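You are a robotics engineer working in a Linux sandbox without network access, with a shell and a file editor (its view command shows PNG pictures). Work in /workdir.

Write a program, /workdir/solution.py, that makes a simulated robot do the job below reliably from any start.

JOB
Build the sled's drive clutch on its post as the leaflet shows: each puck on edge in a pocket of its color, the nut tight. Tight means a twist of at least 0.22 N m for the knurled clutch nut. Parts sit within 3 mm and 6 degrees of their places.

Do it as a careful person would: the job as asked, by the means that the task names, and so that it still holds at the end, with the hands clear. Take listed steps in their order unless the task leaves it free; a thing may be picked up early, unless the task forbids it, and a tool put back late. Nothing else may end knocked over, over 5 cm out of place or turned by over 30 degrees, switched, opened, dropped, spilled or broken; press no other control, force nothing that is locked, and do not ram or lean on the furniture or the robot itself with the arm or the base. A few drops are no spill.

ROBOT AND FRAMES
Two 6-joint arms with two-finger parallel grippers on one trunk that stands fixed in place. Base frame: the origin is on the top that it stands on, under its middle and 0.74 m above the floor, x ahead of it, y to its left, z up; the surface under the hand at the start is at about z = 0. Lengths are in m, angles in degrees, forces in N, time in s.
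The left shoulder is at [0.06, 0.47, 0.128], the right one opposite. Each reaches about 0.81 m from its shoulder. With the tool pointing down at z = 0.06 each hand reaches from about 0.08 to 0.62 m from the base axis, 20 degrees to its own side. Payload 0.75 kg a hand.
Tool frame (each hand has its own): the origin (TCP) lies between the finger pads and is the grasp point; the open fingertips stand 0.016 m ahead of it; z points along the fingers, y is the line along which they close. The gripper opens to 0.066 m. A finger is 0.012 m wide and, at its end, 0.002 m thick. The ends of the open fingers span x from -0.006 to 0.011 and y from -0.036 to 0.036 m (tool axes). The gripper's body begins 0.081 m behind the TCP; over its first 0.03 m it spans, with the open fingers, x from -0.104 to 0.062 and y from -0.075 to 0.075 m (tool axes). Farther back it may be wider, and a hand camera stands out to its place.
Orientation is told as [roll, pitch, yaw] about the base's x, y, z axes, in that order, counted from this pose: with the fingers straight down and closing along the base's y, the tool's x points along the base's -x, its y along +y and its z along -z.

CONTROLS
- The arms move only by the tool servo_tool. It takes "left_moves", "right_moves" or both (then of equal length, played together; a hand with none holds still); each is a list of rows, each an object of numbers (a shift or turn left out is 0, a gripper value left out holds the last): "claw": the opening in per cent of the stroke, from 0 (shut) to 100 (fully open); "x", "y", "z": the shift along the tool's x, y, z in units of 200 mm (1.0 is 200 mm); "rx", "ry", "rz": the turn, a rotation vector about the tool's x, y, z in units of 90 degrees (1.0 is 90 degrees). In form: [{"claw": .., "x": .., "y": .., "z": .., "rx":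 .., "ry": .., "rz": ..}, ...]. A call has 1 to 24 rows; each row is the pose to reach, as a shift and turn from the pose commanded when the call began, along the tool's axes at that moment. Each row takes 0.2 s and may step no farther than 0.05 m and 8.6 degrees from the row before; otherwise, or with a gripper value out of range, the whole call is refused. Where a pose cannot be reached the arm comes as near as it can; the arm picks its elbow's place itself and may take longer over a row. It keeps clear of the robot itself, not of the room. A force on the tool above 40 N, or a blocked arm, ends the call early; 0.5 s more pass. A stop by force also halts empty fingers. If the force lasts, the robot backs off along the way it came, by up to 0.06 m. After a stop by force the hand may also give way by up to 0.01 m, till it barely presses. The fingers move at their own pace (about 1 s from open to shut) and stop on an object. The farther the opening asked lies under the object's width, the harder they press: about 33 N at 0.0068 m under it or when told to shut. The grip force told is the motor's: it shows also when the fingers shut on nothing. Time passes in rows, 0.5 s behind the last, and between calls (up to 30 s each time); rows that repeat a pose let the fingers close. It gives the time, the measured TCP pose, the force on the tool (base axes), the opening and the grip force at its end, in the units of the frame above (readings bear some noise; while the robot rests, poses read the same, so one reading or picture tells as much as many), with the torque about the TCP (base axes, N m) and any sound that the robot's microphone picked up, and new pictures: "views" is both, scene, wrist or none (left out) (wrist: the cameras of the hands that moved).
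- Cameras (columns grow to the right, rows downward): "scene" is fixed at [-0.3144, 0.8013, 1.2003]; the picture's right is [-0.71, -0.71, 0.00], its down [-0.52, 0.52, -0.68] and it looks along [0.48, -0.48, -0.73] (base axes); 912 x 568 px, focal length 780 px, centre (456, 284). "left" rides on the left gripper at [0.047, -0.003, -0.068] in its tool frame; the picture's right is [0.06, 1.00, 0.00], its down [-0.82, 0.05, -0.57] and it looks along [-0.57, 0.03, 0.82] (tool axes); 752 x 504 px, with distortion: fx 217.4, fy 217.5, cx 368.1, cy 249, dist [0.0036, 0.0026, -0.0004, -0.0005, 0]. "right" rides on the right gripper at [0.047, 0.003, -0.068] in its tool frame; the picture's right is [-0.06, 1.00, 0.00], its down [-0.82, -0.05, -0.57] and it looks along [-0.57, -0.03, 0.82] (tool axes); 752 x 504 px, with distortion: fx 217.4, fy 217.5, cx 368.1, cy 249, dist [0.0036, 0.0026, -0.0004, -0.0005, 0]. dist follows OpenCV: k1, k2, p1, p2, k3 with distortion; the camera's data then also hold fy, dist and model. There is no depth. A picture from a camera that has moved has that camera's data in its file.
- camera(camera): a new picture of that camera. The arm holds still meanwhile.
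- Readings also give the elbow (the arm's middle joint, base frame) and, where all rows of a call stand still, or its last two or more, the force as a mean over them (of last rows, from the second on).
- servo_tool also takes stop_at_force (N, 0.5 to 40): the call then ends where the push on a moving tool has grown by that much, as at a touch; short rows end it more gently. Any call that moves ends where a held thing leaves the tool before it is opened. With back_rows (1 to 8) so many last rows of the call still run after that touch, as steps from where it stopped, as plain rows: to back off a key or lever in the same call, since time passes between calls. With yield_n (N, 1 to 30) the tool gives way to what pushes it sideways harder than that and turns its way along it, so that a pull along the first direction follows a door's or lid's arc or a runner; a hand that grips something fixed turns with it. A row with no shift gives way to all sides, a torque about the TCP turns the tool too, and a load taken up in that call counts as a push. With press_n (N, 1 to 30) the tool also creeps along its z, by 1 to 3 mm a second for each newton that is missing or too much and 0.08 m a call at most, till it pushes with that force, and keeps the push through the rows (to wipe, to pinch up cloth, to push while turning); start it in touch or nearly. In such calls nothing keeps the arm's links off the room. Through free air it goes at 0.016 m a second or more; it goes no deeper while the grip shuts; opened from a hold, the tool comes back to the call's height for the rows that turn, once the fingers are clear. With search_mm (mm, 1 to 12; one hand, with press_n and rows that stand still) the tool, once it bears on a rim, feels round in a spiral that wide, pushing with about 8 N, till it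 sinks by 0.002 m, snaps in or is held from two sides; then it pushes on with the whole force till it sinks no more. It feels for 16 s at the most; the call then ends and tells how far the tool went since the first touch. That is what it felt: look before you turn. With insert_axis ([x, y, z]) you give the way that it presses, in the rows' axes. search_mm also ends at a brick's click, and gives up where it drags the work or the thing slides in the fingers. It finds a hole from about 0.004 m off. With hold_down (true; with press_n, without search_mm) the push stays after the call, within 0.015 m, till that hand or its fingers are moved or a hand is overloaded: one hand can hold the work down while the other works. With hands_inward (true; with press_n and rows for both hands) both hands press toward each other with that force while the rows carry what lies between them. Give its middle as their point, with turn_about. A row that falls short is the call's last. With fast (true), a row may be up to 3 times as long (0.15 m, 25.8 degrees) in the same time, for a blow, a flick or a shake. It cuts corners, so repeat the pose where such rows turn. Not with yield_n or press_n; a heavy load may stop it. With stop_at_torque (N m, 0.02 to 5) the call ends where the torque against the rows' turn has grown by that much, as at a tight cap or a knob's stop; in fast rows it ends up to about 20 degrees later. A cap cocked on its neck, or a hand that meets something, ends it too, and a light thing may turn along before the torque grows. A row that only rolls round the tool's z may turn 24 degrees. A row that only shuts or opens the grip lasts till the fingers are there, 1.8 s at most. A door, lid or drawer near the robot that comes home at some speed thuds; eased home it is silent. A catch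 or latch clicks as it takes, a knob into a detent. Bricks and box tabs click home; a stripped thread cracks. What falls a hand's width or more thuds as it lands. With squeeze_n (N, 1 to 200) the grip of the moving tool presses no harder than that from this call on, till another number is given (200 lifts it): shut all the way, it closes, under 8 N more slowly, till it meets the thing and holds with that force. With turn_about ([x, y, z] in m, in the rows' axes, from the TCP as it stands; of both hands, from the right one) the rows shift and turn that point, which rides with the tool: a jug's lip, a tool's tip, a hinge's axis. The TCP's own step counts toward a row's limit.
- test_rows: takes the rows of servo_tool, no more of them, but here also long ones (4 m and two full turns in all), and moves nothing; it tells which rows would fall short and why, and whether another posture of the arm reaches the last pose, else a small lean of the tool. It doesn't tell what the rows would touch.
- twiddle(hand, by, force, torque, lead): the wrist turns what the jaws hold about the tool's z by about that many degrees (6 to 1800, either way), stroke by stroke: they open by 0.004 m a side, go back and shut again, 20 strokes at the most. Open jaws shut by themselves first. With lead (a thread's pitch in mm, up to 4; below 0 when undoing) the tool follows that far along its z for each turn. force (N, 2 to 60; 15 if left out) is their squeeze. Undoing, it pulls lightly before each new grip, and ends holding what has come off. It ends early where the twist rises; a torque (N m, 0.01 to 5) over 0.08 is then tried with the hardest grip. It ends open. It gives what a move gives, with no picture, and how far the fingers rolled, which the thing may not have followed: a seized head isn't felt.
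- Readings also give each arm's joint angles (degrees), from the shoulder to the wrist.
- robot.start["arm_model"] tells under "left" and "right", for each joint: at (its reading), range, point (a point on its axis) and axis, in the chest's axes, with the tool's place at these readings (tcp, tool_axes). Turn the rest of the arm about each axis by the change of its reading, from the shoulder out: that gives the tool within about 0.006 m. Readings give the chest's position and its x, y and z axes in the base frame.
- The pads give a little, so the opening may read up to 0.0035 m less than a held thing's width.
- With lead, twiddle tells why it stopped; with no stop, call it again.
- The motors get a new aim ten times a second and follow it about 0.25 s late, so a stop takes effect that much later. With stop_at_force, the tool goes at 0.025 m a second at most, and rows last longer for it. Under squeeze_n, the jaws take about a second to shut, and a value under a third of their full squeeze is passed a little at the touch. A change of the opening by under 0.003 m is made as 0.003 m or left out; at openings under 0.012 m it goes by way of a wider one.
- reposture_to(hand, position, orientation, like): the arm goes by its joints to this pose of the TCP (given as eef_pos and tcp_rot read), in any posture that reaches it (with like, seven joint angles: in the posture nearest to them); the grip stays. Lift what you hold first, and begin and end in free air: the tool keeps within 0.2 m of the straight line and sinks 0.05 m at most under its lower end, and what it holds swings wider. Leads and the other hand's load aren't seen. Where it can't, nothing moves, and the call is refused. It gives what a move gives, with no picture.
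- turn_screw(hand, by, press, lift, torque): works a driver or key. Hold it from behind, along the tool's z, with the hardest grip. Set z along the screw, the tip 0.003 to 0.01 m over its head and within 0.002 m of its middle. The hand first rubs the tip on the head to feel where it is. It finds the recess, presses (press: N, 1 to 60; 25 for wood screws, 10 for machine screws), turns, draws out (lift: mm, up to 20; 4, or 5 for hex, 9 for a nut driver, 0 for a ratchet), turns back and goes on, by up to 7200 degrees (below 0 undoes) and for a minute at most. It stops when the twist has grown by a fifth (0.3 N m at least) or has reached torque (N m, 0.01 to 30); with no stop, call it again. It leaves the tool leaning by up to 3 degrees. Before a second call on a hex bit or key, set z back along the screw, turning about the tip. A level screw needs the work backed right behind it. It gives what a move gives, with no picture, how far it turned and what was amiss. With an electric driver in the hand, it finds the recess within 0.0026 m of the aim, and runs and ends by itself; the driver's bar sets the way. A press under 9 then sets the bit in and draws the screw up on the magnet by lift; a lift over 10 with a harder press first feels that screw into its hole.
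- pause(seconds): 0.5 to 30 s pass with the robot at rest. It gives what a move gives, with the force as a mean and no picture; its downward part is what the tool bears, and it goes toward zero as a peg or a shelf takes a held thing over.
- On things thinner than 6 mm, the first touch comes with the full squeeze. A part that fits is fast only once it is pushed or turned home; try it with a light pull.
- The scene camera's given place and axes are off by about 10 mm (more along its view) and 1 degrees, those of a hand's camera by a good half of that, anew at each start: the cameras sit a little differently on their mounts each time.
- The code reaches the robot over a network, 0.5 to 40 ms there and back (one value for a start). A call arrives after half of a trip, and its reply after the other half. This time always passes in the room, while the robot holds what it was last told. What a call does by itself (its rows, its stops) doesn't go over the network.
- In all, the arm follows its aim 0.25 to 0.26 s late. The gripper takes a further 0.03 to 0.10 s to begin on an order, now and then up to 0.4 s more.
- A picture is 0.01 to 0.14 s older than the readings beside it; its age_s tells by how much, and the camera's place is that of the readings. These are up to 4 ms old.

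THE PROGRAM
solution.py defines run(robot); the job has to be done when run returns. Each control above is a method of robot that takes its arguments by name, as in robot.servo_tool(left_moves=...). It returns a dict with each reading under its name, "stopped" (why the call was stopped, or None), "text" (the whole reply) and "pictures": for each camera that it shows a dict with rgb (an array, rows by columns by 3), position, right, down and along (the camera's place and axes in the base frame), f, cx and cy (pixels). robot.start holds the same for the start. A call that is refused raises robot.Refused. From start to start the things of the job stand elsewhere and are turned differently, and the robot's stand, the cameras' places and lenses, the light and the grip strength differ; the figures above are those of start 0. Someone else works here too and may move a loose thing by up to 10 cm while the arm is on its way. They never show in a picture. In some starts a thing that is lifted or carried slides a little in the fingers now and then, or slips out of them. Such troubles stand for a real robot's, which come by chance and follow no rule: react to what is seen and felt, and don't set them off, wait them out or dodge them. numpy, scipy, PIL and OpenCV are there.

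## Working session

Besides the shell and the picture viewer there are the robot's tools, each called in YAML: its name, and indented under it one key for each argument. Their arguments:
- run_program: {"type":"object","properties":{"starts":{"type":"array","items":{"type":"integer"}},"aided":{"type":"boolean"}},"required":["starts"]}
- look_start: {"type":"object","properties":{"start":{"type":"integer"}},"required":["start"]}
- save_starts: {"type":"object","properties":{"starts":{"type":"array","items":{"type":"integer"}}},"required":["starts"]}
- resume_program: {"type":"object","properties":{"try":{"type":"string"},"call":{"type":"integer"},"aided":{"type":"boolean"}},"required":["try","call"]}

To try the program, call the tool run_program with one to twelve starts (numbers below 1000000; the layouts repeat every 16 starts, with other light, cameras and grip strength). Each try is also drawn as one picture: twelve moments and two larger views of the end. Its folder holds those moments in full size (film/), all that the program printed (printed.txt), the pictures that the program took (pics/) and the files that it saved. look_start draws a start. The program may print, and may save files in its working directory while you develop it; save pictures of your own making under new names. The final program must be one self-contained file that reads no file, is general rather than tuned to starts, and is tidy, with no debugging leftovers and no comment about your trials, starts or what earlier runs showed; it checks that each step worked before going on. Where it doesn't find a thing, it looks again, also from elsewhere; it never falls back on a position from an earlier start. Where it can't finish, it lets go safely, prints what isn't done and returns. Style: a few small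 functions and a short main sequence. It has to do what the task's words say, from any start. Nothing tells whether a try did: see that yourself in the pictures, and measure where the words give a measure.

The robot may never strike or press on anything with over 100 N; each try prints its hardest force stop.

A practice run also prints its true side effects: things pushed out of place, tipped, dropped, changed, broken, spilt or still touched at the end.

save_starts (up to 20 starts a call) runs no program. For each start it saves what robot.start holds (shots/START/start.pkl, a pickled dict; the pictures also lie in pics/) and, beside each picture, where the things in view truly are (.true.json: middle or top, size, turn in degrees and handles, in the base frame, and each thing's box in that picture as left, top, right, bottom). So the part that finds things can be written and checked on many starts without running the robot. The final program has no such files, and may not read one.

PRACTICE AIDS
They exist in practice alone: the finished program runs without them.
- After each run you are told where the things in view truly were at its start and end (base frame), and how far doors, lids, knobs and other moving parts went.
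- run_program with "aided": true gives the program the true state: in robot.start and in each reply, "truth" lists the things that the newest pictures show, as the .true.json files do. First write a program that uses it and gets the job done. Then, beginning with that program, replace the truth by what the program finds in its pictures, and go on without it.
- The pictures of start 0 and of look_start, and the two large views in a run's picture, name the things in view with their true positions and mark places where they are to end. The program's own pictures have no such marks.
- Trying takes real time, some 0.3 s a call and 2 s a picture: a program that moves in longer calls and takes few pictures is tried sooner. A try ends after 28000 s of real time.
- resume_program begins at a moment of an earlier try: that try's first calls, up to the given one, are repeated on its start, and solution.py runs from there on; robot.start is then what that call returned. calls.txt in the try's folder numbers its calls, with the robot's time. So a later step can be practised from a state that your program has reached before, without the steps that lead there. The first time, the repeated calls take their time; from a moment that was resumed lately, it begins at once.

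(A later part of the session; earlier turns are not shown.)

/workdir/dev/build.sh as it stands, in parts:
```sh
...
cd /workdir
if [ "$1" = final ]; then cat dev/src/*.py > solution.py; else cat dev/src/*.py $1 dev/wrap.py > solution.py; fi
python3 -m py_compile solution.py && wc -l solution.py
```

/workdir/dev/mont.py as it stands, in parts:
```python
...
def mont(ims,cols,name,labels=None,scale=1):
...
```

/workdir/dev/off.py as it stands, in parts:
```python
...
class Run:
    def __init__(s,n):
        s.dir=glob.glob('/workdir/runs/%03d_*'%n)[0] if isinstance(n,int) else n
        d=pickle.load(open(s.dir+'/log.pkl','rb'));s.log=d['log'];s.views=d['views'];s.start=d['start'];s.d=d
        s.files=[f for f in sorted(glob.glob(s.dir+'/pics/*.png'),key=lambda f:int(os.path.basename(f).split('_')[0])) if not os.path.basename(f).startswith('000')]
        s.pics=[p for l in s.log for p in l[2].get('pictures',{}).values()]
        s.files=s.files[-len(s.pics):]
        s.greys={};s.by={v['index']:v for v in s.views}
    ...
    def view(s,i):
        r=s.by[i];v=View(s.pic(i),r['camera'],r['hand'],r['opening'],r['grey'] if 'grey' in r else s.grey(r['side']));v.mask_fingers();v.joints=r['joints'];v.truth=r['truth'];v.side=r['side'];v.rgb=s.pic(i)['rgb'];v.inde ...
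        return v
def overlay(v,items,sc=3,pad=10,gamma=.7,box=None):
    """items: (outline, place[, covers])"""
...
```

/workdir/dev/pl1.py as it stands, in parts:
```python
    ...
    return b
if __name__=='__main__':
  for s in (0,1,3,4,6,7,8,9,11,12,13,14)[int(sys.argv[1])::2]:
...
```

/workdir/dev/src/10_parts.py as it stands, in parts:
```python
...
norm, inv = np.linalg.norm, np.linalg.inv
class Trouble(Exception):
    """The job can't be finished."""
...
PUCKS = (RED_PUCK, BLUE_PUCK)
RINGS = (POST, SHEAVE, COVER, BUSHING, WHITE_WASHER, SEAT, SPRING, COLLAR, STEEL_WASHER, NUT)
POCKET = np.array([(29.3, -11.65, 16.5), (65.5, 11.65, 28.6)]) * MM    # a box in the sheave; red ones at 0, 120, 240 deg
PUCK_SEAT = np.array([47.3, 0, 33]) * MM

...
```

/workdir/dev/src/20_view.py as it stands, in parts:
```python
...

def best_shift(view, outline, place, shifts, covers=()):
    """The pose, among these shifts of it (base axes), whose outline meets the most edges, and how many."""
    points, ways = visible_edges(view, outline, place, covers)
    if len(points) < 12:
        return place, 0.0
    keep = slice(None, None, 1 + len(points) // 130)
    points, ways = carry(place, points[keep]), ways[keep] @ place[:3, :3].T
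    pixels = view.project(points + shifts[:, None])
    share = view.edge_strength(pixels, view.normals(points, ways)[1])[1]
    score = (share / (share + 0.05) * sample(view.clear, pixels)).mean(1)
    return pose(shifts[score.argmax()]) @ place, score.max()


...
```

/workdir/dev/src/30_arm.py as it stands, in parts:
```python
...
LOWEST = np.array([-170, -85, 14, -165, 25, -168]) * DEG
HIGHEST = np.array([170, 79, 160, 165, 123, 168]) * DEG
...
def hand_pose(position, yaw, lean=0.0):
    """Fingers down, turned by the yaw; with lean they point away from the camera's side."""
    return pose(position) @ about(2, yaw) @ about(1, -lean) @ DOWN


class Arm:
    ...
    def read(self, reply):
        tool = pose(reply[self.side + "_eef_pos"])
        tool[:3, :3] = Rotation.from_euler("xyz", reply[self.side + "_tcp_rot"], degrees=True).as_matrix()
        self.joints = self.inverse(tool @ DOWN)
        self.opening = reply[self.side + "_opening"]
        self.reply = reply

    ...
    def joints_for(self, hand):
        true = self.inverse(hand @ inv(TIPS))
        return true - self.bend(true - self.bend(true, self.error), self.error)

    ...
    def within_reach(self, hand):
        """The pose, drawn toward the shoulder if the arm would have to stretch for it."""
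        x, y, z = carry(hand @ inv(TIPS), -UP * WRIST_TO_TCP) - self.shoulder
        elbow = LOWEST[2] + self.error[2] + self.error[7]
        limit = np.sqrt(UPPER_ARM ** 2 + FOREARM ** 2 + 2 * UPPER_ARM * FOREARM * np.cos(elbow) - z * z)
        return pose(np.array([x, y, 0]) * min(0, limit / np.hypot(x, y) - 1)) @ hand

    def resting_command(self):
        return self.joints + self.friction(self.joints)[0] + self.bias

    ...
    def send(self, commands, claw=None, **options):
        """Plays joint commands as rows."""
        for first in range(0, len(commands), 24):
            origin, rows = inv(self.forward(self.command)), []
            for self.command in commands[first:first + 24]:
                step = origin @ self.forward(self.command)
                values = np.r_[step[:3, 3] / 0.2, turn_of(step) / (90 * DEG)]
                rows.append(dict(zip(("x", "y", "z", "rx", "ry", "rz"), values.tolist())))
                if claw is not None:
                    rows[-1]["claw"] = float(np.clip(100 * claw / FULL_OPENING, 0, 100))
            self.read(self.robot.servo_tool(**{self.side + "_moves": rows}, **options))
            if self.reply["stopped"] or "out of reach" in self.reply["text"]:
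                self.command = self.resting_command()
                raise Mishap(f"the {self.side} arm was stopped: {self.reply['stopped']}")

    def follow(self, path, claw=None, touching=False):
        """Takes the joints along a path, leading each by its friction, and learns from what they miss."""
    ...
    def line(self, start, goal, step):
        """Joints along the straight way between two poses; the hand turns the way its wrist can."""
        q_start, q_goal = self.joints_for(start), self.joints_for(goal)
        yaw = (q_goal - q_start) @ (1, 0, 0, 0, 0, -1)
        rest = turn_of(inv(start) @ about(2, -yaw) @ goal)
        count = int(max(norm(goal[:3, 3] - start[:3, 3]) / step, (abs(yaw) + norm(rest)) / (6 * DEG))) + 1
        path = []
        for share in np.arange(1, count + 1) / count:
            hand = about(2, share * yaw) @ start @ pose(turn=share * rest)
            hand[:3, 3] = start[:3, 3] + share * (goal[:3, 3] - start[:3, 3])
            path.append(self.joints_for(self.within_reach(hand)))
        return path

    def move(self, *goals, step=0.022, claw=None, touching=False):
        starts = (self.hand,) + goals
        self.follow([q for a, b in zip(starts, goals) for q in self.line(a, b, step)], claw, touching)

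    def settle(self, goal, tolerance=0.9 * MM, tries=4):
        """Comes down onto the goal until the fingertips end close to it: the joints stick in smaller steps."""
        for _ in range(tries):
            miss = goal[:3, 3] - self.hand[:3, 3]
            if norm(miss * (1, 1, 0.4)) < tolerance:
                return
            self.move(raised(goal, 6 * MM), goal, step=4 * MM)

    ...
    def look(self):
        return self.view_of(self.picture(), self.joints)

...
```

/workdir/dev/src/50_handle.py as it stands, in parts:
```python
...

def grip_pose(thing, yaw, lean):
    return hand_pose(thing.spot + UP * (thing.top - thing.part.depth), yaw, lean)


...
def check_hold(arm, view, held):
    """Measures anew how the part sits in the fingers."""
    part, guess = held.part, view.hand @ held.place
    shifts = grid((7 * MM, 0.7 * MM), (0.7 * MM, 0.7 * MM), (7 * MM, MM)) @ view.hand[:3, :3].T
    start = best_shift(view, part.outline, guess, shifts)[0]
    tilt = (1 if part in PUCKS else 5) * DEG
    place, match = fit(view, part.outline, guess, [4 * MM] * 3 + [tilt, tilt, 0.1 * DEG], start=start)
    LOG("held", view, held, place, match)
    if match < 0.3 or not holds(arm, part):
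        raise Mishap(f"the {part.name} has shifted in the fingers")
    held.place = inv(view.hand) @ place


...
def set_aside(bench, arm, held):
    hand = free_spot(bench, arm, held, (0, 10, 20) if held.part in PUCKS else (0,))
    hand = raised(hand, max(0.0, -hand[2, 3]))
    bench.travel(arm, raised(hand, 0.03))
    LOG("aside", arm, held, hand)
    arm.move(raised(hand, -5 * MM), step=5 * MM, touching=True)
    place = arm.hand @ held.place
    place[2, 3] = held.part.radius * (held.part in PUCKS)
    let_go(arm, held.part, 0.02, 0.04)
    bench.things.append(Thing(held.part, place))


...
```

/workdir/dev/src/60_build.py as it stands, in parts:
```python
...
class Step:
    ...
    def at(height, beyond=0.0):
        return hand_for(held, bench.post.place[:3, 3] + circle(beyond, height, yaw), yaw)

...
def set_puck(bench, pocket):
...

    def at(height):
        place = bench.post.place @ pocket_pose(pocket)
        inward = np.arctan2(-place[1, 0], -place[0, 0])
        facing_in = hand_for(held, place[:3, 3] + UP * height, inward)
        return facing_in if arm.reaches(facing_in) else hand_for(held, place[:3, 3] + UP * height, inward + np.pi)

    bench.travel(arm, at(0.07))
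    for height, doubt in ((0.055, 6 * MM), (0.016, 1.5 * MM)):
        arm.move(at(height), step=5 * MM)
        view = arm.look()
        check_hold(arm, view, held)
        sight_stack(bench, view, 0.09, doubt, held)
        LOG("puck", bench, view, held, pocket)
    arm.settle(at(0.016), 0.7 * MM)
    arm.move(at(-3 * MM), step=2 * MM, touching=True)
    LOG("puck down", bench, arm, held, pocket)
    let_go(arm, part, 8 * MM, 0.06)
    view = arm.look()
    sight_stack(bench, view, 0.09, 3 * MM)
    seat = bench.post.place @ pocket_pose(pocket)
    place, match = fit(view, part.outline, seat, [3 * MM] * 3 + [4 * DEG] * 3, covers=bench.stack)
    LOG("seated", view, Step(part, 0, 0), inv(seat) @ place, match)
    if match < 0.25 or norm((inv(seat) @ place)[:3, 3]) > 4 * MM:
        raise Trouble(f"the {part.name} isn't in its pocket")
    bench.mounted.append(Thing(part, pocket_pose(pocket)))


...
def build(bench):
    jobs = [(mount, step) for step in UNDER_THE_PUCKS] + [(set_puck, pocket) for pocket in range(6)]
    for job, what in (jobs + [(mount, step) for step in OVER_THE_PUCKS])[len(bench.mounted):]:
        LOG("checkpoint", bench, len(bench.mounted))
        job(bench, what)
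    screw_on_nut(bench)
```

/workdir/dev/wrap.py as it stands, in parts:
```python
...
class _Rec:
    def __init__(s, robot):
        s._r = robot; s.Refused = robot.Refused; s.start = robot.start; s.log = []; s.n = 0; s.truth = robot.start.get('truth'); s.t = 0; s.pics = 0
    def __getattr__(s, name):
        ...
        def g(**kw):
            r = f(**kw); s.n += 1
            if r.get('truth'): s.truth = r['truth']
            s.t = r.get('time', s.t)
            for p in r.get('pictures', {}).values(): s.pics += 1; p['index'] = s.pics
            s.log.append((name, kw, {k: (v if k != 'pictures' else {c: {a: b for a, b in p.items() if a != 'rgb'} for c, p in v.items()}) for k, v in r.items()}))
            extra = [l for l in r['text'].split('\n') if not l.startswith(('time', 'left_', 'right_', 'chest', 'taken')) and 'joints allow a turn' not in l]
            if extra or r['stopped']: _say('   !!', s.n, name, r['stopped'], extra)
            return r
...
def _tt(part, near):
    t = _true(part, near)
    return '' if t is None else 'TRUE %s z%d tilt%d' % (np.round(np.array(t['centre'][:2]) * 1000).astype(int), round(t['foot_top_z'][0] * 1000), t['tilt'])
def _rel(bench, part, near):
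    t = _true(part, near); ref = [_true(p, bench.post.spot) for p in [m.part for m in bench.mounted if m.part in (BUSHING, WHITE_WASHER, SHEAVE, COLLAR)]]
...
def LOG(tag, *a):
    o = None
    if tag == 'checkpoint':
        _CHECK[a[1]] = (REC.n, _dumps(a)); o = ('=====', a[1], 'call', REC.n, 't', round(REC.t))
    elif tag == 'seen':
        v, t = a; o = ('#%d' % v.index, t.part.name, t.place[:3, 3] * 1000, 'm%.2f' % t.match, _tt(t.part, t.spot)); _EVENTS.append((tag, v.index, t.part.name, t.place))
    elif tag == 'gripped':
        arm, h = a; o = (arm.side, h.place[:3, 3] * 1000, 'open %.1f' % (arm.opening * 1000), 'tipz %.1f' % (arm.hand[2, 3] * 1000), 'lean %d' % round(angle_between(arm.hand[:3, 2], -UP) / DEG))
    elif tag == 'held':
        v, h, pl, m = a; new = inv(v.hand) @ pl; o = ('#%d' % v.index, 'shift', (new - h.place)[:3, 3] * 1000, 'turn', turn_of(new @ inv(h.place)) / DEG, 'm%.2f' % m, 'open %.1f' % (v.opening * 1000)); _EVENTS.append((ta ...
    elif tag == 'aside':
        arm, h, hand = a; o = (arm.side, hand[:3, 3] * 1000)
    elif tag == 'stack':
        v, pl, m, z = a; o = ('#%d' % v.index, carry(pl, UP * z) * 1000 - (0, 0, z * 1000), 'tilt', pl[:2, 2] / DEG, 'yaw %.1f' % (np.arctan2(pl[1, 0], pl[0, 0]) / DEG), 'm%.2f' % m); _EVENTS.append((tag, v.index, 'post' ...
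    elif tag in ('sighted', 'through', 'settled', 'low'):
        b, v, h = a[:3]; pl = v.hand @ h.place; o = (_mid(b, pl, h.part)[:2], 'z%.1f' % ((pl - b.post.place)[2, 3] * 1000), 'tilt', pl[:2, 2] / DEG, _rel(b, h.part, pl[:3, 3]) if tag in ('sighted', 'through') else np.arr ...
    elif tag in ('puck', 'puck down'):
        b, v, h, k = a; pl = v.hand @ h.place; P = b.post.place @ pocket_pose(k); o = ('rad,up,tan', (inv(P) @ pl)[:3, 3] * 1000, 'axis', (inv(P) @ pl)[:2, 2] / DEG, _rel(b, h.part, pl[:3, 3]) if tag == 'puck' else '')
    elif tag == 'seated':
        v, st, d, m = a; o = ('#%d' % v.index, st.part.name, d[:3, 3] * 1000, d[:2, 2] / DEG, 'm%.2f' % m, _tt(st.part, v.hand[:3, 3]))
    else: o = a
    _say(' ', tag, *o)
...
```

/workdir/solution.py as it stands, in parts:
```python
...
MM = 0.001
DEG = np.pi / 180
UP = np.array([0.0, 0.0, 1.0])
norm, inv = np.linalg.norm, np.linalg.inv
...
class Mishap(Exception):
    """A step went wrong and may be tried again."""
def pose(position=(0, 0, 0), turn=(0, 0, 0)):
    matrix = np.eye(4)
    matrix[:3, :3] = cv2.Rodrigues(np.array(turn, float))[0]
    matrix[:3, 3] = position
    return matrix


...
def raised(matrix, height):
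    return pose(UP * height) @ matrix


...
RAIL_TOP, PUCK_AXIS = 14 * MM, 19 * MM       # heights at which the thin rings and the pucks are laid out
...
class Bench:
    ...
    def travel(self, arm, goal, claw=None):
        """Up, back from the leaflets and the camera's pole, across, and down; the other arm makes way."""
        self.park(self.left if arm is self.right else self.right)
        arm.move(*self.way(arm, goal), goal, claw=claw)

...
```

```bash
cd /workdir && cat runs/012_start2/dev.txt | cut -c1-220
```

```text
  stack #11 [303.2 125.3   1. ] tilt [ 0.1 -0.3] yaw -0.0 m0.80
  stack #12 [302.7 125.9  -0.4] tilt [-0.6 -0.1] yaw -0.0 m0.82
  stack #13 [302.8 125.5   0.2] tilt [-0.2 -0.5] yaw -0.0 m0.72
  stack #14 [303.  125.6   0.4] tilt [0.3 0.2] yaw -0.0 m0.71
  stack #15 [302.9 126.5  -0.5] tilt [-0.2  0.5] yaw 0.0 m0.81
  stack #16 [302.7 125.3  -0.5] tilt [ 0.3 -0.4] yaw 0.0 m0.79
  checkpoint ===== 0 call 39 t 105
  seen #17 bronze bushing [152.9 152.2   0.2] m0.67 TRUE [150 157] z0 tilt0
  gripped left [ 0.2  0.  13.4] open 34.6 tipz 13.6 lean 0
  held #18 shift [ 0.6  0.1 -1.8] turn [-1.4  1.   0. ] m0.66 open 34.6
  stack #18 [302.6 125.7   0.2] tilt [ 0.2 -0.3] yaw 0.0 m0.71
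  sighted [ 16.1 -24.5] z160.6 tilt [-0.5 -1.7] TRUE [ 16. -24.] z159 tilt1
  held #19 shift [-0.1  0.   0.2] turn [-0.2 -1.   0. ] m0.63 open 34.6
  stack #19 [302.9 125.4   0.3] tilt [ 0.1 -0.2] yaw 0.0 m0.72
  sighted [ 0.3 -0.1] z137.0 tilt [-0.8  0.7] TRUE [-0.  0.] z136 tilt1
  settled [ 0.3 -0.1] z137.0 tilt [-0.8  0.7] [ 1.3 -2.2  0.2]
  through [-0.3  0.5] z123.0 tilt [-0.1  0.1] TRUE [-0.  1.] z121 tilt1
  held #20 shift [-0.2 -0.   0.8] turn [-0.2  0.3 -0. ] m0.59 open 34.6
  low [-0.4  0.3] z52.7 tilt [-0.1  0.1] [-0.7  0.5 -3.8]
  stack #21 [303.  125.4  -0.3] tilt [ 0.3 -0.3] yaw 0.0 m0.67
  seated #21 bronze bushing [-0.9  0.3  2. ] [-0.2  1.2] m0.78 TRUE [300 130] z36 tilt0
  checkpoint ===== 1 call 61 t 153
  seen #22 white thrust washer [466.  -10.3  14. ] m0.78 TRUE [465  -5] z14 tilt0
  gripped left [-0.2  0.  -2. ] open 42.1 tipz 15.0 lean 21
  held #23 shift [1.8 0.  1.4] turn [ 0.  -0.5 -0. ] m0.69 open 42.1
  stack #23 [302.7 125.6   0.9] tilt [ 0.3 -0.3] yaw 0.0 m0.63
  sighted [ 17.1 -20.5] z157.8 tilt [-0.3  0.4] TRUE [ 17. -20.] z157 tilt0
  held #24 shift [ 0.   0.  -0.1] turn [-0.2 -0.   0.1] m0.62 open 42.1
  stack #24 [302.6 125.5   1.1] tilt [ 0.1 -0.1] yaw 0.0 m0.68
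  sighted [1.2 0.5] z138.9 tilt [-0.5  0.2] TRUE [1. 0.] z138 tilt1
  settled [0.  0.2] z135.6 tilt [-0.1 -0.1] [ 2.3 -3.7  1.3]
  through [-0.4  0.7] z121.9 tilt [ 0.1 -0. ] TRUE [-0.  1.] z121 tilt1
  held #25 shift [-0.2  0.   0.3] turn [ 0.1 -0.3 -0. ] m0.46 open 42.1
  low [ 0.5 -0. ] z62.0 tilt [-0.  -0.2] [-0.6 -1.2 -0.5]
  stack #26 [302.7 125.5   0. ] tilt [ 0.2 -0.3] yaw 0.0 m0.63
  seated #26 white thrust washer [-1.   1.6  1.1] [-1.1  1. ] m0.43 TRUE [300 131] z58 tilt0
  checkpoint ===== 2 call 84 t 200
  seen #27 sliding sheave [332.8 392.9   1.4] m0.74 TRUE [327 397] z0 tilt0
  gripped left [-1.   0.  33.2] open 37.1 tipz 34.5 lean 0
  held #28 shift [-0.3  0.2 -0.1] turn [-0.   0.1 -0. ] m0.69 open 37.1
  sighted [ 18.7 -24.5] z157.7 tilt [ 0.2 -0.3] TRUE [ 19. -24.] z157 tilt0
  held #29 shift [-0.  0.  0.] turn [ 0. -0.  0.] m0.66 open 37.1
  sighted [ 1.  -0.5] z134.8 tilt [-0.1 -0. ] TRUE [1. 0.] z134 tilt0
  settled [0.1 0.8] z138.7 tilt [-0.3  0.1] [ 0.8 -0.4 -4.8]
  through [ 0.1 -0.2] z122.7 tilt [-0.   0.1] TRUE [-0.  0.] z121 tilt0
  held #30 shift [ 0.  0. -0.] turn [-0.  0. -0.] m0.67 open 37.1
  low [ 0.8 -0.8] z62.9 tilt [-0.2  0.1] [ 1.  -1.5  6.1]
  stack #31 [303.4 125.5   0.4] tilt [-0.1  0. ] yaw 23.8 m0.68
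  seated #31 sliding sheave [0.  0.1 0.1] [ 0.  -0.2] m0.84 TRUE [300 130] z62 tilt0
  checkpoint ===== 3 call 110 t 251
  seen #32 black spring seat [465.1 -85.1  14.1] m0.65 TRUE [465 -80] z14 tilt0
  gripped left [-0.7  0.  -2.9] open 52.2 tipz 12.2 lean 30
  aside left [210.8 244.6   0. ]
  seen #33 black spring seat [212.  236.    0.5] m0.52 TRUE [209 242] z0 tilt0
  gripped left [1.  0.  2.6] open 52.7 tipz 3.4 lean 20
  held #34 shift [ 1.3  0.1 -2.1] turn [ 0.6  2.4 -0.2] m0.58 open 52.7
  stack #34 [302.9 125.4   1.1] tilt [-0.   0.1] yaw 23.8 m0.59
  sighted [ 17.4 -22.8] z162.5 tilt [ 1.8 -1.5] TRUE [ 18. -23.] z161 tilt2
  held #35 shift [ 0.2 -0.4 -0.8] turn [ 0.6 -0.2 -0.2] m0.50 open 52.7
  stack #35 [303.4 124.1   1.5] tilt [ 0.  -0.1] yaw 23.7 m0.47
  sighted [-0.3  1.8] z119.5 tilt [0.2 0.8] TRUE [1. 0.] z118 tilt1
  settled [0.5 1.4] z115.8 tilt [-0.1 -0.1] [ 0.1  0.4 -0.2]
  through [-1.1 -0.2] z105.7 tilt [ 0.  -0.1] TRUE [-0. -1.] z104 tilt1
  held #36 shift [-0.3  0.4  0.2] turn [-2.5 -1.1  0.9] m0.41 open 52.7
  low [-0.2 -0.2] z96.5 tilt [-0.   0.1] [-2.6  3.3  1.7]
  stack #37 [303.2 125.4   0.4] tilt [-0.1  0.1] yaw 24.1 m0.67
  seated #37 black spring seat [-0.5 -0.8  0.3] [ 1.  -0.9] m0.62 TRUE [300 129] z80 tilt0
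  checkpoint ===== 4 call 151 t 342
  seen #38 clutch spring [174.3  40.6  -0.5] m0.81 TRUE [173  45] z0 tilt0
  gripped left [-1.   0.  11.9] open 49.5 tipz 11.4 lean 0
  held #39 shift [ 0.3  0.1 -0.9] turn [ 0.   0.3 -0. ] m0.69 open 49.5
  stack #39 [302.9 125.6   0.5] tilt [-0.  -0.1] yaw 24.0 m0.64
  sighted [ 17.2 -24. ] z161.6 tilt [ 0.2 -0.1] TRUE [ 17. -23.] z161 tilt1
  held #40 shift [-0.1 -0.  -0. ] turn [-0.1 -0.3  0. ] m0.69 open 49.5
  stack #40 [303.5 125.1   0.5] tilt [-0.1  0. ] yaw 24.1 m0.60
  sighted [0.3 0.3] z118.5 tilt [-0.4  0.3] TRUE [-0.  0.] z118 tilt1
  settled [-0.5  0.1] z118.9 tilt [-0.1  0.1] [ 0.9 -1.1 -1.5]
  through [-0.3 -0.8] z104.2 tilt [-0.   0.1] TRUE [-0. -1.] z104 tilt1
  held #41 shift [-0.  -0.1  0.1] turn [ 0.4 -0.  -0. ] m0.56 open 49.5
  low [ 0.5 -0.6] z84.1 tilt [-0.3  0.3] [-1.9  0.9  0.6]
  stack #42 [303.  125.2   0.2] tilt [-0.1 -0.1] yaw 24.1 m0.65
  seated #42 clutch spring [ 0.1 -0.5 -1. ] [-0.4  0.5] m0.77 TRUE [300 129] z84 tilt0
  checkpoint ===== 5 call 175 t 388
  seen #43 black spring seat [ 469.2 -160.3   19.1] m0.53 TRUE [ 465 -155] z14 tilt0
  gripped right [ 0.   0.  -2.8] open 52.0 tipz 16.6 lean 0
  aside right [90.  80.1  0. ]
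  seen #44 black spring seat [83.7 78.6  2.1] m0.53 TRUE [82 82] z0 tilt0
  gripped left [-0.3  0.  -1.1] open 52.4 tipz 1.1 lean 0
  held #45 shift [0.4 0.1 0.5] turn [ 0.7  1.3 -0. ] m0.64 open 52.4
  stack #45 [303.  125.3   0.6] tilt [ 0.1 -0.2] yaw 23.9 m0.64
  sighted [ 15.8 -23.1] z157.6 tilt [ 1.3 -0.9] TRUE [ 16. -23.] z157 tilt0
  held #46 shift [-0.1  0.1  0.8] turn [ 0.9 -3.4 -0.1] m0.56 open 52.4
  stack #46 [303.2 125.    0.6] tilt [-0.1  0. ] yaw 24.0 m0.55
  sighted [ 0.9 -0.3] z120.2 tilt [-1.5  3.6] TRUE [ 1. -1.] z119 tilt2
  settled [-0.3  0.2] z116.3 tilt [-0.  0.] [-0.7  1.4 -2.8]
  through [ 0.1 -0.2] z108.1 tilt [-0.2  0.2] TRUE [-0. -1.] z108 tilt1
  held #47 shift [-0.2  0.2 -0.4] turn [0.5 0.5 0. ] m0.43 open 52.4
  low [ 0.3 -0.6] z108.0 tilt [-0.3  0.4] [0.  0.9 1.8]
  stack #48 [303.  125.4   0.4] tilt [-0.1 -0. ] yaw 24.0 m0.67
  seated #48 black spring seat [-1.2 -0.1  1.6] [-1.7 -0.2] m0.54 TRUE [300 129] z108 tilt0
  checkpoint ===== 6 call 215 t 480
  seen #49 red puck [255.2  -9.   21.1] m0.64 TRUE [255  -5] z5 tilt90
  gripped left [ 1.2  0.  -1.4] open 14.8 tipz 20.5 lean 30
  held #50 shift [ 0.2 -0.   0.4] turn [ 0.2  0.  -0.1] m0.59 open 14.8
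  stack #50 [302.6 125.6   0.2] tilt [-0.4 -0.1] yaw 24.0 m0.63
  puck rad,up,tan [ 0.3 56.4 -1.4] axis [ 0.5 -0.9] TRUE [43. 21.] z130 tilt90
  held #51 shift [ 2.9 -0.1 -7.3] turn [-0.7 -0.  -0.6] m0.58 open 14.8
  stack #51 [301.7 125.    0.2] tilt [-0.2 -0. ] yaw 24.1 m0.57
  puck rad,up,tan [ 3.3 22.5 -0.6] axis [ 0.1 -1.5] TRUE [43. 20.] z89 tilt90
  puck down rad,up,tan [2.  7.2 1.8] axis [ 0.  -2.6] 
  stack #52 [301.7 125.8  -0.3] tilt [-0.1 -0.1] yaw 21.4 m0.58
  seated #52 red puck [ 0.9 -1.2 -0.4] [ 1.8 -1.8] m0.70 TRUE [343 147] z75 tilt90
  checkpoint ===== 7 call 237 t 528
  seen #53 blue puck [ 252.1 -104.5   21.6] m0.60 TRUE [ 255 -101] z5 tilt90
  gripped left [2.8 0.  3.4] open 14.8 tipz 26.0 lean 30
  held #54 shift [-1.2 -0.1  3. ] turn [ 1.1  0.  -0.1] m0.60 open 14.8
  stack #54 [302.4 124.5   0.1] tilt [0.2 0.1] yaw 21.5 m0.60
  puck rad,up,tan [-0.6 53.7 -0.6] axis [ 0.9 -0.4] TRUE [ 6. 45.] z127 tilt91
  held #55 shift [-0.1 -0.8  0.3] turn [-0.  -0.   0.1] m0.52 open 14.8
  stack #55 [302.7 124.4   0.1] tilt [ 0.1 -0.1] yaw 22.2 m0.53
  puck rad,up,tan [ 1.4 14.4 -0.5] axis [1.2 0. ] TRUE [ 7. 47.] z89 tilt90
  puck down rad,up,tan [-0.6 -0.1  0.9] axis [ 0.7 -0.6] 
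  stack #56 [302.4 124.6  -0.2] tilt [0.1 0. ] yaw 19.0 m0.59
  seated #56 blue puck [ 0.6 -2.8 -0.4] [ 1.3 -1.8] m0.71 TRUE [309 175] z75 tilt90
  checkpoint ===== 8 call 261 t 581
  seen #57 red puck [256.  -56.8  19.5] m0.66 TRUE [255 -53] z5 tilt90
  gripped left [-0.4  0.  -2.7] open 14.8 tipz 15.9 lean 10
  held #58 shift [-0.6  0.  -0.3] turn [ 0.1 -0.  -0.5] m0.63 open 14.8
  stack #58 [303.4 124.8   0.5] tilt [0.2 0.4] yaw 19.0 m0.61
  puck rad,up,tan [ 0.4 54.4 -1.8] axis [ 0.1 -0.1] TRUE [-38.  29.] z132 tilt90
  held #59 shift [-2.2  0.9  2.7] turn [-0.3  0.  -0.1] m0.54 open 14.8
  stack #59 [303.5 124.9   0.5] tilt [ 0.2 -0. ] yaw 19.6 m0.50
  puck rad,up,tan [-2.3 14.9  2.5] axis [ 0.4 -0.6] TRUE [-35.  31.] z96 tilt90
  puck down rad,up,tan [-1.9 -0.4  0.1] axis [-0.2 -0.3] 
  stack #60 [303.  124.9   0.6] tilt [0.2 0.1] yaw 19.7 m0.64
  seated #60 red puck [ 0.1 -2.6 -0.9] [-0.6 -1.4] m0.65 TRUE [265 158] z77 tilt90
  checkpoint ===== 9 call 282 t 625
  seen #61 blue puck [ 257.5 -202.    23.5] m0.74 TRUE [ 255 -197] z5 tilt90
  gripped right [-0.5  0.  -0.3] open 14.8 tipz 23.4 lean 0
  aside right [105.2   4.7  13.4]
   !! 300 servo_tool None ['left hand out of reach, approached as far as the arm can: row 22 (row 22: joint 5 at its end (1 is at the shoulder); short by 0.009 m and 5.0 degrees)']
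Traceback (most recent call last):
  File "solution.py", line 1290, in run
    else: _run(REC)
          ~~~~^^^^^
  File "solution.py", line 1193, in run
    build(bench)
    ~~~~~^^^^^^^
  File "solution.py", line 1200, in build
    job(bench, what)
    ~~~^^^^^^^^^^^^^
  File "solution.py", line 1146, in set_puck
    held = fetch(bench, part)
  File "solution.py", line 1001, in fetch
    return pick_up(bench, bench.left, thing, leans_for(part))
  File "solution.py", line 903, in pick_up
    bench.travel(arm, raised(grip_pose(thing, yaw, lean), part.depth + HOVER), jaws_for(part))
    ~~~~~~~~~~~~^^^^^^^^^^^^^^^^^^^^^^^^^^^^^^^^^^^^^^^^^^^^^^^^^^^^^^^^^^^^^^^^^^^^^^^^^^^^^^
  File "solution.py", line 750, in travel
    arm.move(*self.way(arm, goal), goal, claw=claw)
    ~~~~~~~~^^^^^^^^^^^^^^^^^^^^^^^^^^^^^^^^^^^^^^^
  File "solution.py", line 607, in move
    self.follow([q for a, b in zip(starts, goals) for q in self.line(a, b, step)], claw, touching)
    ~~~~~~~~~~~^^^^^^^^^^^^^^^^^^^^^^^^^^^^^^^^^^^^^^^^^^^^^^^^^^^^^^^^^^^^^^^^^^^^^^^^^^^^^^^^^^^
  File "solution.py", line 588, in follow
    self.send(commands + [commands[-1]] * 2 + [q + middle + self.bias], claw)
    ~~~~~~~~~^^^^^^^^^^^^^^^^^^^^^^^^^^^^^^^^^^^^^^^^^^^^^^^^^^^^^^^^^^^^^^^^
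  File "solution.py", line 578, in send
    raise Mishap(f"the {self.side} arm was stopped: {self.reply['stopped']}")
<run_path>.Mishap: the left arm was stopped: None
```

```bash
cd /workdir/dev && cat mont.py && cat > ev.py <<'EOF'
"""ev.py RUNDIR idx... : overlays of the logged fits"""
from off import *
def show(r,idx,out='/workdir/v/ev.png',cols=3,sc=3,pad=25,tags=None):
    P={p.name:p for p in RINGS+PUCKS};ims=[]
    for i in idx:
        v=r.view(i);items=[(P[n].outline,pl) for tag,j,n,pl in r.d['events'] if j==i and (tags is None or tag in tags)]
        im=overlay(v,items,sc=sc,pad=pad).copy();cv2.putText(im,str(i),(5,20),0,.7,(255,255,0),2);ims.append(im)
    mont(ims,out,cols)
if __name__=='__main__':
    tags=os.environ.get('TAGS');show(Run('/workdir/runs/'+sys.argv[1]),[int(a) for a in sys.argv[2:]],tags=tags and tags.split(','),cols=int(os.environ.get('COLS',3)),pad=int(os.environ.get('PAD',25)),sc=int(os.environ.get('SC',3)))
EOF
TAGS=held PAD=50 python3 ev.py 012_start2 50 51 54 55 58 59
```

```text
import cv2,numpy as np
def mont(ims,cols,name,labels=None,scale=1):
    out=[]
    for i,im in enumerate(ims):
        im=np.ascontiguousarray(im[...,::-1])
        if scale!=1: im=cv2.resize(im,None,fx=scale,fy=scale,interpolation=cv2.INTER_CUBIC if scale>1 else cv2.INTER_AREA)
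        if labels is not None:
            cv2.putText(im,str(labels[i]),(3,14),0,0.5,(0,0,0),3);cv2.putText(im,str(labels[i]),(3,14),0,0.5,(0,255,0),1)
        out.append(im)
    h=max(o.shape[0] for o in out);w=max(o.shape[1] for o in out)
    out=[np.pad(o,((0,h-o.shape[0]),(0,w-o.shape[1]),(0,0))) for o in out]
    while len(out)%cols: out.append(np.zeros_like(out[0]))
    cv2.imwrite(name,np.vstack([np.hstack(out[i:i+cols]) for i in range(0,len(out),cols)]))Traceback (most recent call last):
  File "/workdir/dev/ev.py", line 10, in <module>
    tags=os.environ.get('TAGS');show(Run('/workdir/runs/'+sys.argv[1]),[int(a) for a in sys.argv[2:]],tags=tags and tags.split(','),cols=int(os.environ.get('COLS',3)),pad=int(os.environ.get('PAD',25)),sc=int(os.environ.get('SC',3)))
                                ~~~~^^^^^^^^^^^^^^^^^^^^^^^^^^^^^^^^^^^^^^^^^^^^^^^^^^^^^^^^^^^^^^^^^^^^^^^^^^^^^^^^^^^^^^^^^^^^^^^^^^^^^^^^^^^^^^^^^^^^^^^^^^^^^^^^^^^^^^^^^^^^^^^^^^^^^^^^^^^^^^^^^^^^^^^^^^^^^^^^^^^^^^^^^^^^^^^^^^^^
  File "/workdir/dev/ev.py", line 8, in show
    mont(ims,out,cols)
    ~~~~^^^^^^^^^^^^^^
  File "/workdir/dev/mont.py", line 12, in mont
    while len(out)%cols: out.append(np.zeros_like(out[0]))
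          ~~~~~~~~^~~~~
TypeError: unsupported operand type(s) for %: 'int' and 'str'
```

```bash
cd /workdir/dev && sed -i 's/mont(ims,out,cols)/mont(ims,cols,out)/' ev.py && TAGS=held PAD=40 python3 ev.py 012_start2 50 51 54 55 58 59
```

```text
(no output)
```

View /workdir/v/ev.png

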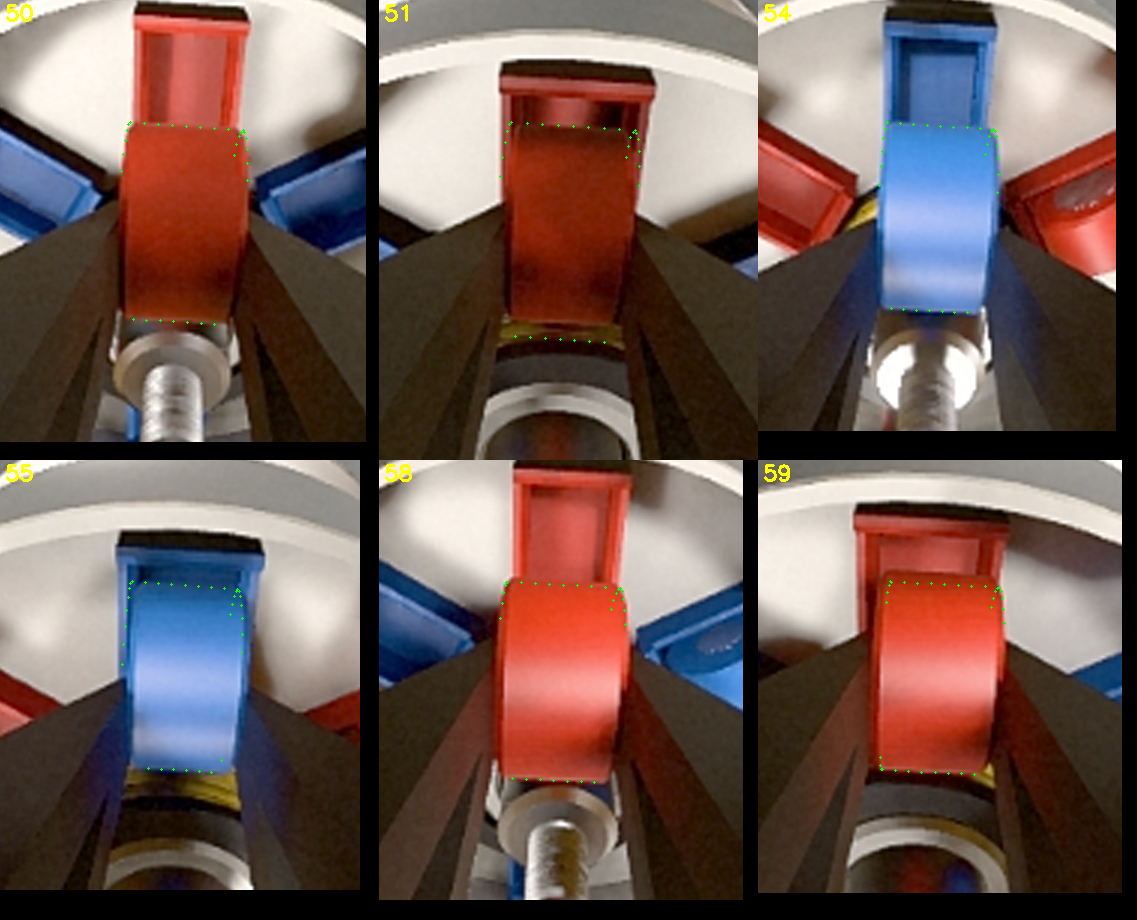

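```bash
cd /workdir && python3 - <<'EOF'
import re
def sub(f,a,b,n=1):
    s=open(f).read(); assert a in s,(f,a); open(f,'w').write(s.replace(a,b,n))
A='dev/src/30_arm.py';H='dev/src/50_handle.py';V='dev/src/20_view.py';B='dev/src/60_build.py'
sub(A,'''            if self.reply["stopped"] or "out of reach" in self.reply["text"]:
                self.command = self.resting_command()
                raise Mishap(f"the {self.side} arm was stopped: {self.reply['stopped']}")

    def follow(self, path, claw=None, touching=False):''','''            if self.reply["stopped"] or "out of reach" in self.reply["text"]:
                self.command = self.joints
                raise Mishap(f"the {self.side} arm was stopped: {self.reply['stopped']}")

    def follow(self, path, claw=None, touching=False, **options):''')
sub(A,"[q + middle + self.bias], claw)","[q + middle + self.bias], claw, **options)")
sub(A,"path.append(self.joints_for(self.within_reach(hand)))","path.append(np.clip(self.joints_for(self.within_reach(hand)), LOWEST - DEG, HIGHEST))")
sub(A,'''    def settle(self''','''    def touch_down(self, goal, doubt):
        """Feels its way down to a surface that lies within the doubt of the goal."""
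        for _ in range(3):
            try:
                self.follow(self.line(self.hand, raised(goal, -doubt), 1.5 * MM), touching=True, stop_at_force=8)
            except Mishap:
                pass
            if self.hand[2, 3] < goal[2, 3] + doubt:
                return

    def settle(self''')
sub(H,'''    hand = raised(hand, max(0.0, -hand[2, 3]))
    bench.travel(arm, raised(hand, 0.03))
    LOG("aside", arm, held, hand)
    arm.move(raised(hand, -5 * MM), step=5 * MM, touching=True)
''','''    hand = raised(hand, max(0.0, corner(hand) - hand[2, 3]))
    bench.travel(arm, raised(hand, 0.02))
    arm.touch_down(hand, 8 * MM)
    LOG("aside", arm, held, hand)
''')
sub(H,'''def grip_pose(thing, yaw, lean):
    return hand_pose(thing.spot + UP * (thing.top - thing.part.depth), yaw, lean)
''','''def corner(hand):
    """How far the lower corners of the fingertips lie under their middle."""
    return abs(hand[2, 0]) * 5 * MM


def grip_pose(thing, yaw, lean):
    hand = hand_pose(thing.spot + UP * (thing.top - thing.part.depth), yaw, lean)
    return raised(hand, max(0.0, corner(hand) - 1.5 * MM - hand[2, 3])) if thing.top < RAIL_TOP - 4 * MM else hand
''')
sub(V,'''def best_shift(view, outline, place, shifts, covers=()):''','''def best_shift(view, outline, place, shifts, covers=(), toll=0.0):''')
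sub(V,'''    return pose(shifts[score.argmax()]) @ place, score.max()''','''    return pose(shifts[np.argmax(score * (1 - toll * norm(shifts, axis=1)))]) @ place, score.max()''')
sub(H,"start = best_shift(view, part.outline, guess, shifts)[0]","start = best_shift(view, part.outline, guess, shifts, toll=25)[0]")
sub(B,'''    for height, doubt in ((0.055, 6 * MM), (0.016, 1.5 * MM)):
        arm.move(at(height), step=5 * MM)
        view = arm.look()
        check_hold(arm, view, held)
''','''    for height, doubt in ((0.055, 6 * MM), (0.016, 1.5 * MM)):
        arm.move(at(height), step=5 * MM)
        view = arm.look()
        if height > 0.03:
            check_hold(arm, view, held)
''')
W='dev/wrap.py'
sub(W,"o = (arm.side, hand[:3, 3] * 1000)","o = (arm.side, hand[:3, 3] * 1000, 'got', arm.hand[:3, 3] * 1000, np.array(arm.reply[arm.side + '_contact_force']))")
sub(W,"round(t['foot_top_z'][0] * 1000), t['tilt'])\ndef _rel","round((t['centre'][2] if part in PUCKS else t['foot_top_z'][0]) * 1000), t['tilt'])\ndef _rel")
sub(W,"round(t['foot_top_z'][0] * 1000), t['tilt'])\ndef _mid","round((t['centre'][2] if part in PUCKS else t['foot_top_z'][0]) * 1000), t['tilt'])\ndef _mid")
sub(W,"r['stopped'], extra)","str(r['stopped'])[:110], [l[:260] for l in extra if not l.startswith(('stop', 'the commanded'))])")
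EOF
cat > dev/resume.py <<'EOF'
"""resume.py RUNDIR CHECKPOINT [exp.py]: builds solution.py to go on from a checkpoint; prints the call number"""
import sys,pickle,zlib,base64,glob,py_compile
d=pickle.load(open(f'/workdir/runs/{sys.argv[1]}/log.pkl','rb'));key=int(sys.argv[2]) if sys.argv[2].isdigit() else sys.argv[2]
n,b=d['check'][key]
src=''.join(open(f).read() for f in sorted(glob.glob('/workdir/dev/src/*.py')))
src+='\nSTATE=%r\nBASE=%d\n'%(base64.b64encode(zlib.compress(b)).decode(),n)
src+=open(sys.argv[3]).read() if len(sys.argv)>3 else 'def resume(bench, name, *rest): build(bench)\n'
open('/workdir/solution.py','w').write(src+open('/workdir/dev/wrap.py').read());py_compile.compile('/workdir/solution.py',doraise=True)
print('call',n,list(d['check']))
EOF
sed -i 's/s.log = \[\]; s.n = 0;/s.log = []; s.n = globals().get("BASE", 0);/' dev/wrap.py
python3 dev/resume.py 012_start2 9; sed -n '280,286p' runs/012_start2/calls.txt | cut -c1-150; head -3 runs/012_start2/calls.txt | cut -c1-150
```

```text
call 282 [0, 1, 2, 3, 4, 5, 6, 7, 8, 9]
280 622.5 s servo_tool
281 625.2 s servo_tool
282 625.2 s camera
283 630.3 s servo_tool
284 635.7 s servo_tool
285 636.4 s servo_tool
286 636.4 s camera
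1 0.8 s reposture_to
2 1.5 s reposture_to
3 6.2 s servo_tool
```

resume_program:
  try: "012_start2"
  call: 282
  aided: true

```text
start 2: the program ran to its end; ended at 848 s after 81 calls; force stops 0; side effects: none; picture: runs/013_start2/film.png
truly, at the start (base frame, m): bronze bushing middle [0.15, 0.157, 0.011], turned -39.0 degrees; white thrust washer middle [0.465, -0.005, 0.016], turned -90.0 degrees; sliding sheave middle [0.327, 0.397, 0.026], turned -27.0 degrees; black spring seat middle [0.465, -0.08, 0.016], turned -90.0 degrees; black spring seat middle [0.465, -0.155, 0.016], turned -90.0 degrees; yellow clutch spring middle [0.173, 0.045, 0.012], turned 29.0 degrees; red clutch puck middle [0.255, -0.005, 0.019], turned -180.0 degrees; blue clutch puck middle [0.255, -0.101, 0.019], turned -180.0 degrees; red clutch puck middle [0.255, -0.053, 0.019], turned -180.0 degrees; blue clutch puck middle [0.255, -0.197, 0.019], turned -180.0 degrees; red clutch puck middle [0.255, -0.149, 0.019], turned -180.0 degrees; blue clutch puck middle [0.255, -0.245, 0.019], turned -180.0 degrees; stepped steel collar middle [0.381, -0.052, 0.009], turned -8.0 degrees; clutch cover middle [0.532, 0.518, 0.008], turned 83.0 degrees; steel clutch washer middle [0.464, -0.236, 0.016], turned -92.0 degrees; knurled clutch nut middle [0.165, -0.07, 0.008], turned -51.0 degrees
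truly, at the end (base frame, m): bronze bushing middle [0.3, 0.13, 0.047], turned -20.0 degrees; sliding sheave middle [0.3, 0.13, 0.088], turned -69.0 degrees; black spring seat middle [0.3, 0.129, 0.082], turned -35.0 degrees; black spring seat middle [0.299, 0.129, 0.11], turned -43.0 degrees; yellow clutch spring middle [0.3, 0.13, 0.096], turned 76.0 degrees; red clutch puck middle [0.343, 0.146, 0.094], turned 23.0 degrees; blue clutch puck middle [0.307, 0.176, 0.094], turned 83.0 degrees; red clutch puck middle [0.264, 0.158, 0.094], turned 141.0 degrees; blue clutch puck middle [0.257, 0.113, 0.094], turned -159.0 degrees; red clutch puck middle [0.293, 0.084, 0.094], turned -99.0 degrees; blue clutch puck middle [0.255, -0.245, 0.019], turned -180.0 degrees; stepped steel collar middle [0.381, -0.052, 0.009], turned -8.0 degrees; clutch cover middle [0.532, 0.518, 0.008], turned 83.0 degrees; steel clutch washer middle [0.464, -0.236, 0.016], turned -92.0 degrees; knurled clutch nut middle [0.165, -0.07, 0.008], turned -51.0 degrees; cracked wheel middle [0.4, -0.47, 0.022], turned -90.0 degrees
Trouble("the red puck isn't in its pocket")
cpu 4 calls 363 time 848 checkpoint [10]
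```

```bash
cd /workdir && grep -v '^    \|File' runs/013_start2/dev.txt | cut -c1-260; ls runs/013_start2 runs/013_start2/pics | head -40; head -3 runs/013_start2/calls.txt; tail -2 runs/013_start2/calls.txt
```

```text
  checkpoint ===== 9 call 282 t 0
  seen #1 blue puck [ 257.4 -201.7   23.7] m0.72 TRUE [ 255 -197] z19 tilt90
  gripped right [-0.7  0.   0.1] open 14.8 tipz 24.2 lean 0
   !! 293 servo_tool stopped in row 17 (right hand): the force on the tool changed by as much as was asked; the commanded pose now  []
  aside right [105.3   4.3  13.6] got [105.5   7.8  14.8] [-0.4  1.8  0.8]
  seen #2 blue puck [97.7 14.2 14.4] m0.67 TRUE [96 16] z14 tilt90
  gripped left [-1.1  0.  -2. ] open 14.8 tipz 12.2 lean 30
  held #3 shift [-0.6  0.1 -0.2] turn [-0.7 -0.  -0.5] m0.54 open 14.8
  stack #3 [303.2 125.7   0.6] tilt [-0.   0.2] yaw 19.6 m0.65
  puck rad,up,tan [ 0.5 54.7 -1.5] axis [-0.1 -1.1] TRUE [-45. -18.] z149 tilt90
  stack #4 [303.5 125.8   0.5] tilt [-0.   0.1] yaw 19.3 m0.60
  puck rad,up,tan [-0.8 15.5 -1.1] axis [-0.1 -1.1] TRUE [-44. -17.] z110 tilt90
  puck down rad,up,tan [-0.7 -0.6  0.2] axis [ 0.1 -0.7] 
  stack #5 [303.2 125.5   0.5] tilt [0.  0.3] yaw 20.0 m0.66
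  seated #5 blue puck [ 0.2 -3.2  0.2] [ 0.2 -2. ] m0.66 TRUE [256 114] z94 tilt90
  checkpoint ===== 10 call 324 t 739
  seen #6 red puck [ 260.3 -154.2   21.5] m0.66 TRUE [ 255 -149] z19 tilt90
  gripped right [-1.   0.  -1.4] open 14.8 tipz 20.2 lean 0
   !! 336 servo_tool stopped in row 20 (right hand): the force on the tool changed by as much as was asked; the commanded pose now  []
  aside right [105.2   4.6  12.1] got [105.5   5.8  11.8] [-0.4 -0.8  2.9]
  seen #7 red puck [99.2  8.4 15.4] m0.69 TRUE [98 12] z14 tilt90
  gripped left [-2.7  0.  -0.5] open 14.8 tipz 13.7 lean 30
  held #8 shift [ 0.2 -0.4  0.1] turn [ 0.9 -0.   0.6] m0.67 open 14.8
  stack #8 [302.6 126.6  -0.1] tilt [-0.2  0.1] yaw 20.1 m0.64
  puck rad,up,tan [ 0.3 53.3  1.2] axis [0.9 0.9] TRUE [ -9. -46.] z146 tilt90
  stack #9 [302.6 126.4   0.4] tilt [-0.1  0.1] yaw 20.0 m0.54
  puck rad,up,tan [ 0.  18.1 -0.3] axis [0.3 1.1] TRUE [ -8. -46.] z111 tilt89
  puck down rad,up,tan [ 0.5  0.4 -0.5] axis [0.4 1.3] 
  stack #10 [302.7 126.1  -0.1] tilt [-0.1  0.2] yaw 21.1 m0.68
  seated #10 red puck [-0.2 -5.2 -0.7] [-0.7 -2.9] m0.64 TRUE [293  84] z94 tilt90
Traceback (most recent call last):
<run_path>.Trouble: the red puck isn't in its pocket

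runs/013_start2:
calls.txt
dev.txt
film
film.png
log.pkl
pics
printed.txt
solution.py

runs/013_start2/pics:
323_left.json
323_left.png
327_right.json
327_right.png
345_left.json
345_left.png
357_left.json
357_left.png
359_left.json
359_left.png
368_left.json
368_left.png
372_right.json
372_right.png
391_left.json
391_left.png
401_left.json
401_left.png
403_left.json
403_left.png
410_left.json
410_left.png
1 0.8 s reposture_to
2 1.5 s reposture_to
3 6.2 s servo_tool
362 848.2 s servo_tool
363 848.2 s camera
```

```bash
cd /workdir && python3 - <<'EOF'
def sub(f,a,b,n=1):
    s=open(f).read(); assert a in s,(f,a); open(f,'w').write(s.replace(a,b,n))
B='dev/src/60_build.py'
sub('dev/src/10_parts.py','PUCK_SEAT = np.array([47.3, 0, 33])','PUCK_SEAT = np.array([46.5, 0, 32])')
sub(B,'''    if match < 0.25 or norm((inv(seat) @ place)[:3, 3]) > 4 * MM:
        raise Trouble(f"the {part.name} isn't in its pocket")''','''    outward, upward, across = (inv(seat) @ place)[:3, 3] / MM
    if match < 0.25 or abs(outward) > 5 or upward > 5 or abs(across) > 3:
        raise Trouble(f"the {part.name} isn't in its pocket")''')
EOF
cat > dev/sub.py <<'EOF'
import os
S='/workdir/dev/src/'
P,V,F,A,N,H,B=[S+n for n in '10_parts.py 20_view.py 25_find.py 30_arm.py 40_bench.py 50_handle.py 60_build.py'.split()]
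W='/workdir/dev/wrap.py'
def sub(f,a,b,n=1):
    s=open(f).read(); assert a in s,(f,a); open(f,'w').write(s.replace(a,b,n))
EOF
python3 dev/resume.py 013_start2 10
```

```text
call 324 [9, 10]
```

resume_program:
  try: "013_start2"
  call: 324
  aided: true

```text
start 2: the program ran to its end; ended at 1430 s after 197 calls; force stops 0; side effects: none; picture: runs/014_start2/film.png
truly, at the start (base frame, m): bronze bushing middle [0.15, 0.157, 0.011], turned -39.0 degrees; white thrust washer middle [0.465, -0.005, 0.016], turned -90.0 degrees; sliding sheave middle [0.327, 0.397, 0.026], turned -27.0 degrees; black spring seat middle [0.465, -0.08, 0.016], turned -90.0 degrees; black spring seat middle [0.465, -0.155, 0.016], turned -90.0 degrees; yellow clutch spring middle [0.173, 0.045, 0.012], turned 29.0 degrees; red clutch puck middle [0.255, -0.005, 0.019], turned -180.0 degrees; blue clutch puck middle [0.255, -0.101, 0.019], turned -180.0 degrees; red clutch puck middle [0.255, -0.053, 0.019], turned -180.0 degrees; blue clutch puck middle [0.255, -0.197, 0.019], turned -180.0 degrees; red clutch puck middle [0.255, -0.149, 0.019], turned -180.0 degrees; blue clutch puck middle [0.255, -0.245, 0.019], turned -180.0 degrees; stepped steel collar middle [0.381, -0.052, 0.009], turned -8.0 degrees; clutch cover middle [0.532, 0.518, 0.008], turned 83.0 degrees; steel clutch washer middle [0.464, -0.236, 0.016], turned -92.0 degrees; knurled clutch nut middle [0.165, -0.07, 0.008], turned -51.0 degrees
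truly, at the end (base frame, m): sliding sheave middle [0.3, 0.13, 0.088], turned -72.0 degrees; clutch cover middle [0.301, 0.13, 0.124], turned 21.0 degrees; steel clutch washer middle [0.299, 0.13, 0.134], turned -103.0 degrees; knurled clutch nut middle [0.3, 0.13, 0.144], turned -168.0 degrees; clutch leaflet middle [0.606, 0.11, 0.133], turned -89.0 degrees; cracked wheel middle [0.4, -0.47, 0.022], turned -90.0 degrees; wheel middle [0.3, -0.73, 0.17], turned -90.0 degrees; wheel middle [0.3, -0.73, 0.104], turned -90.0 degrees; wheel middle [0.3, -0.73, 0.038], turned -90.0 degrees; axle leaflet middle [0.614, -0.56, 0.133], turned -90.0 degrees
cpu 10 calls 521 time 1430 checkpoint ['nut over']
```

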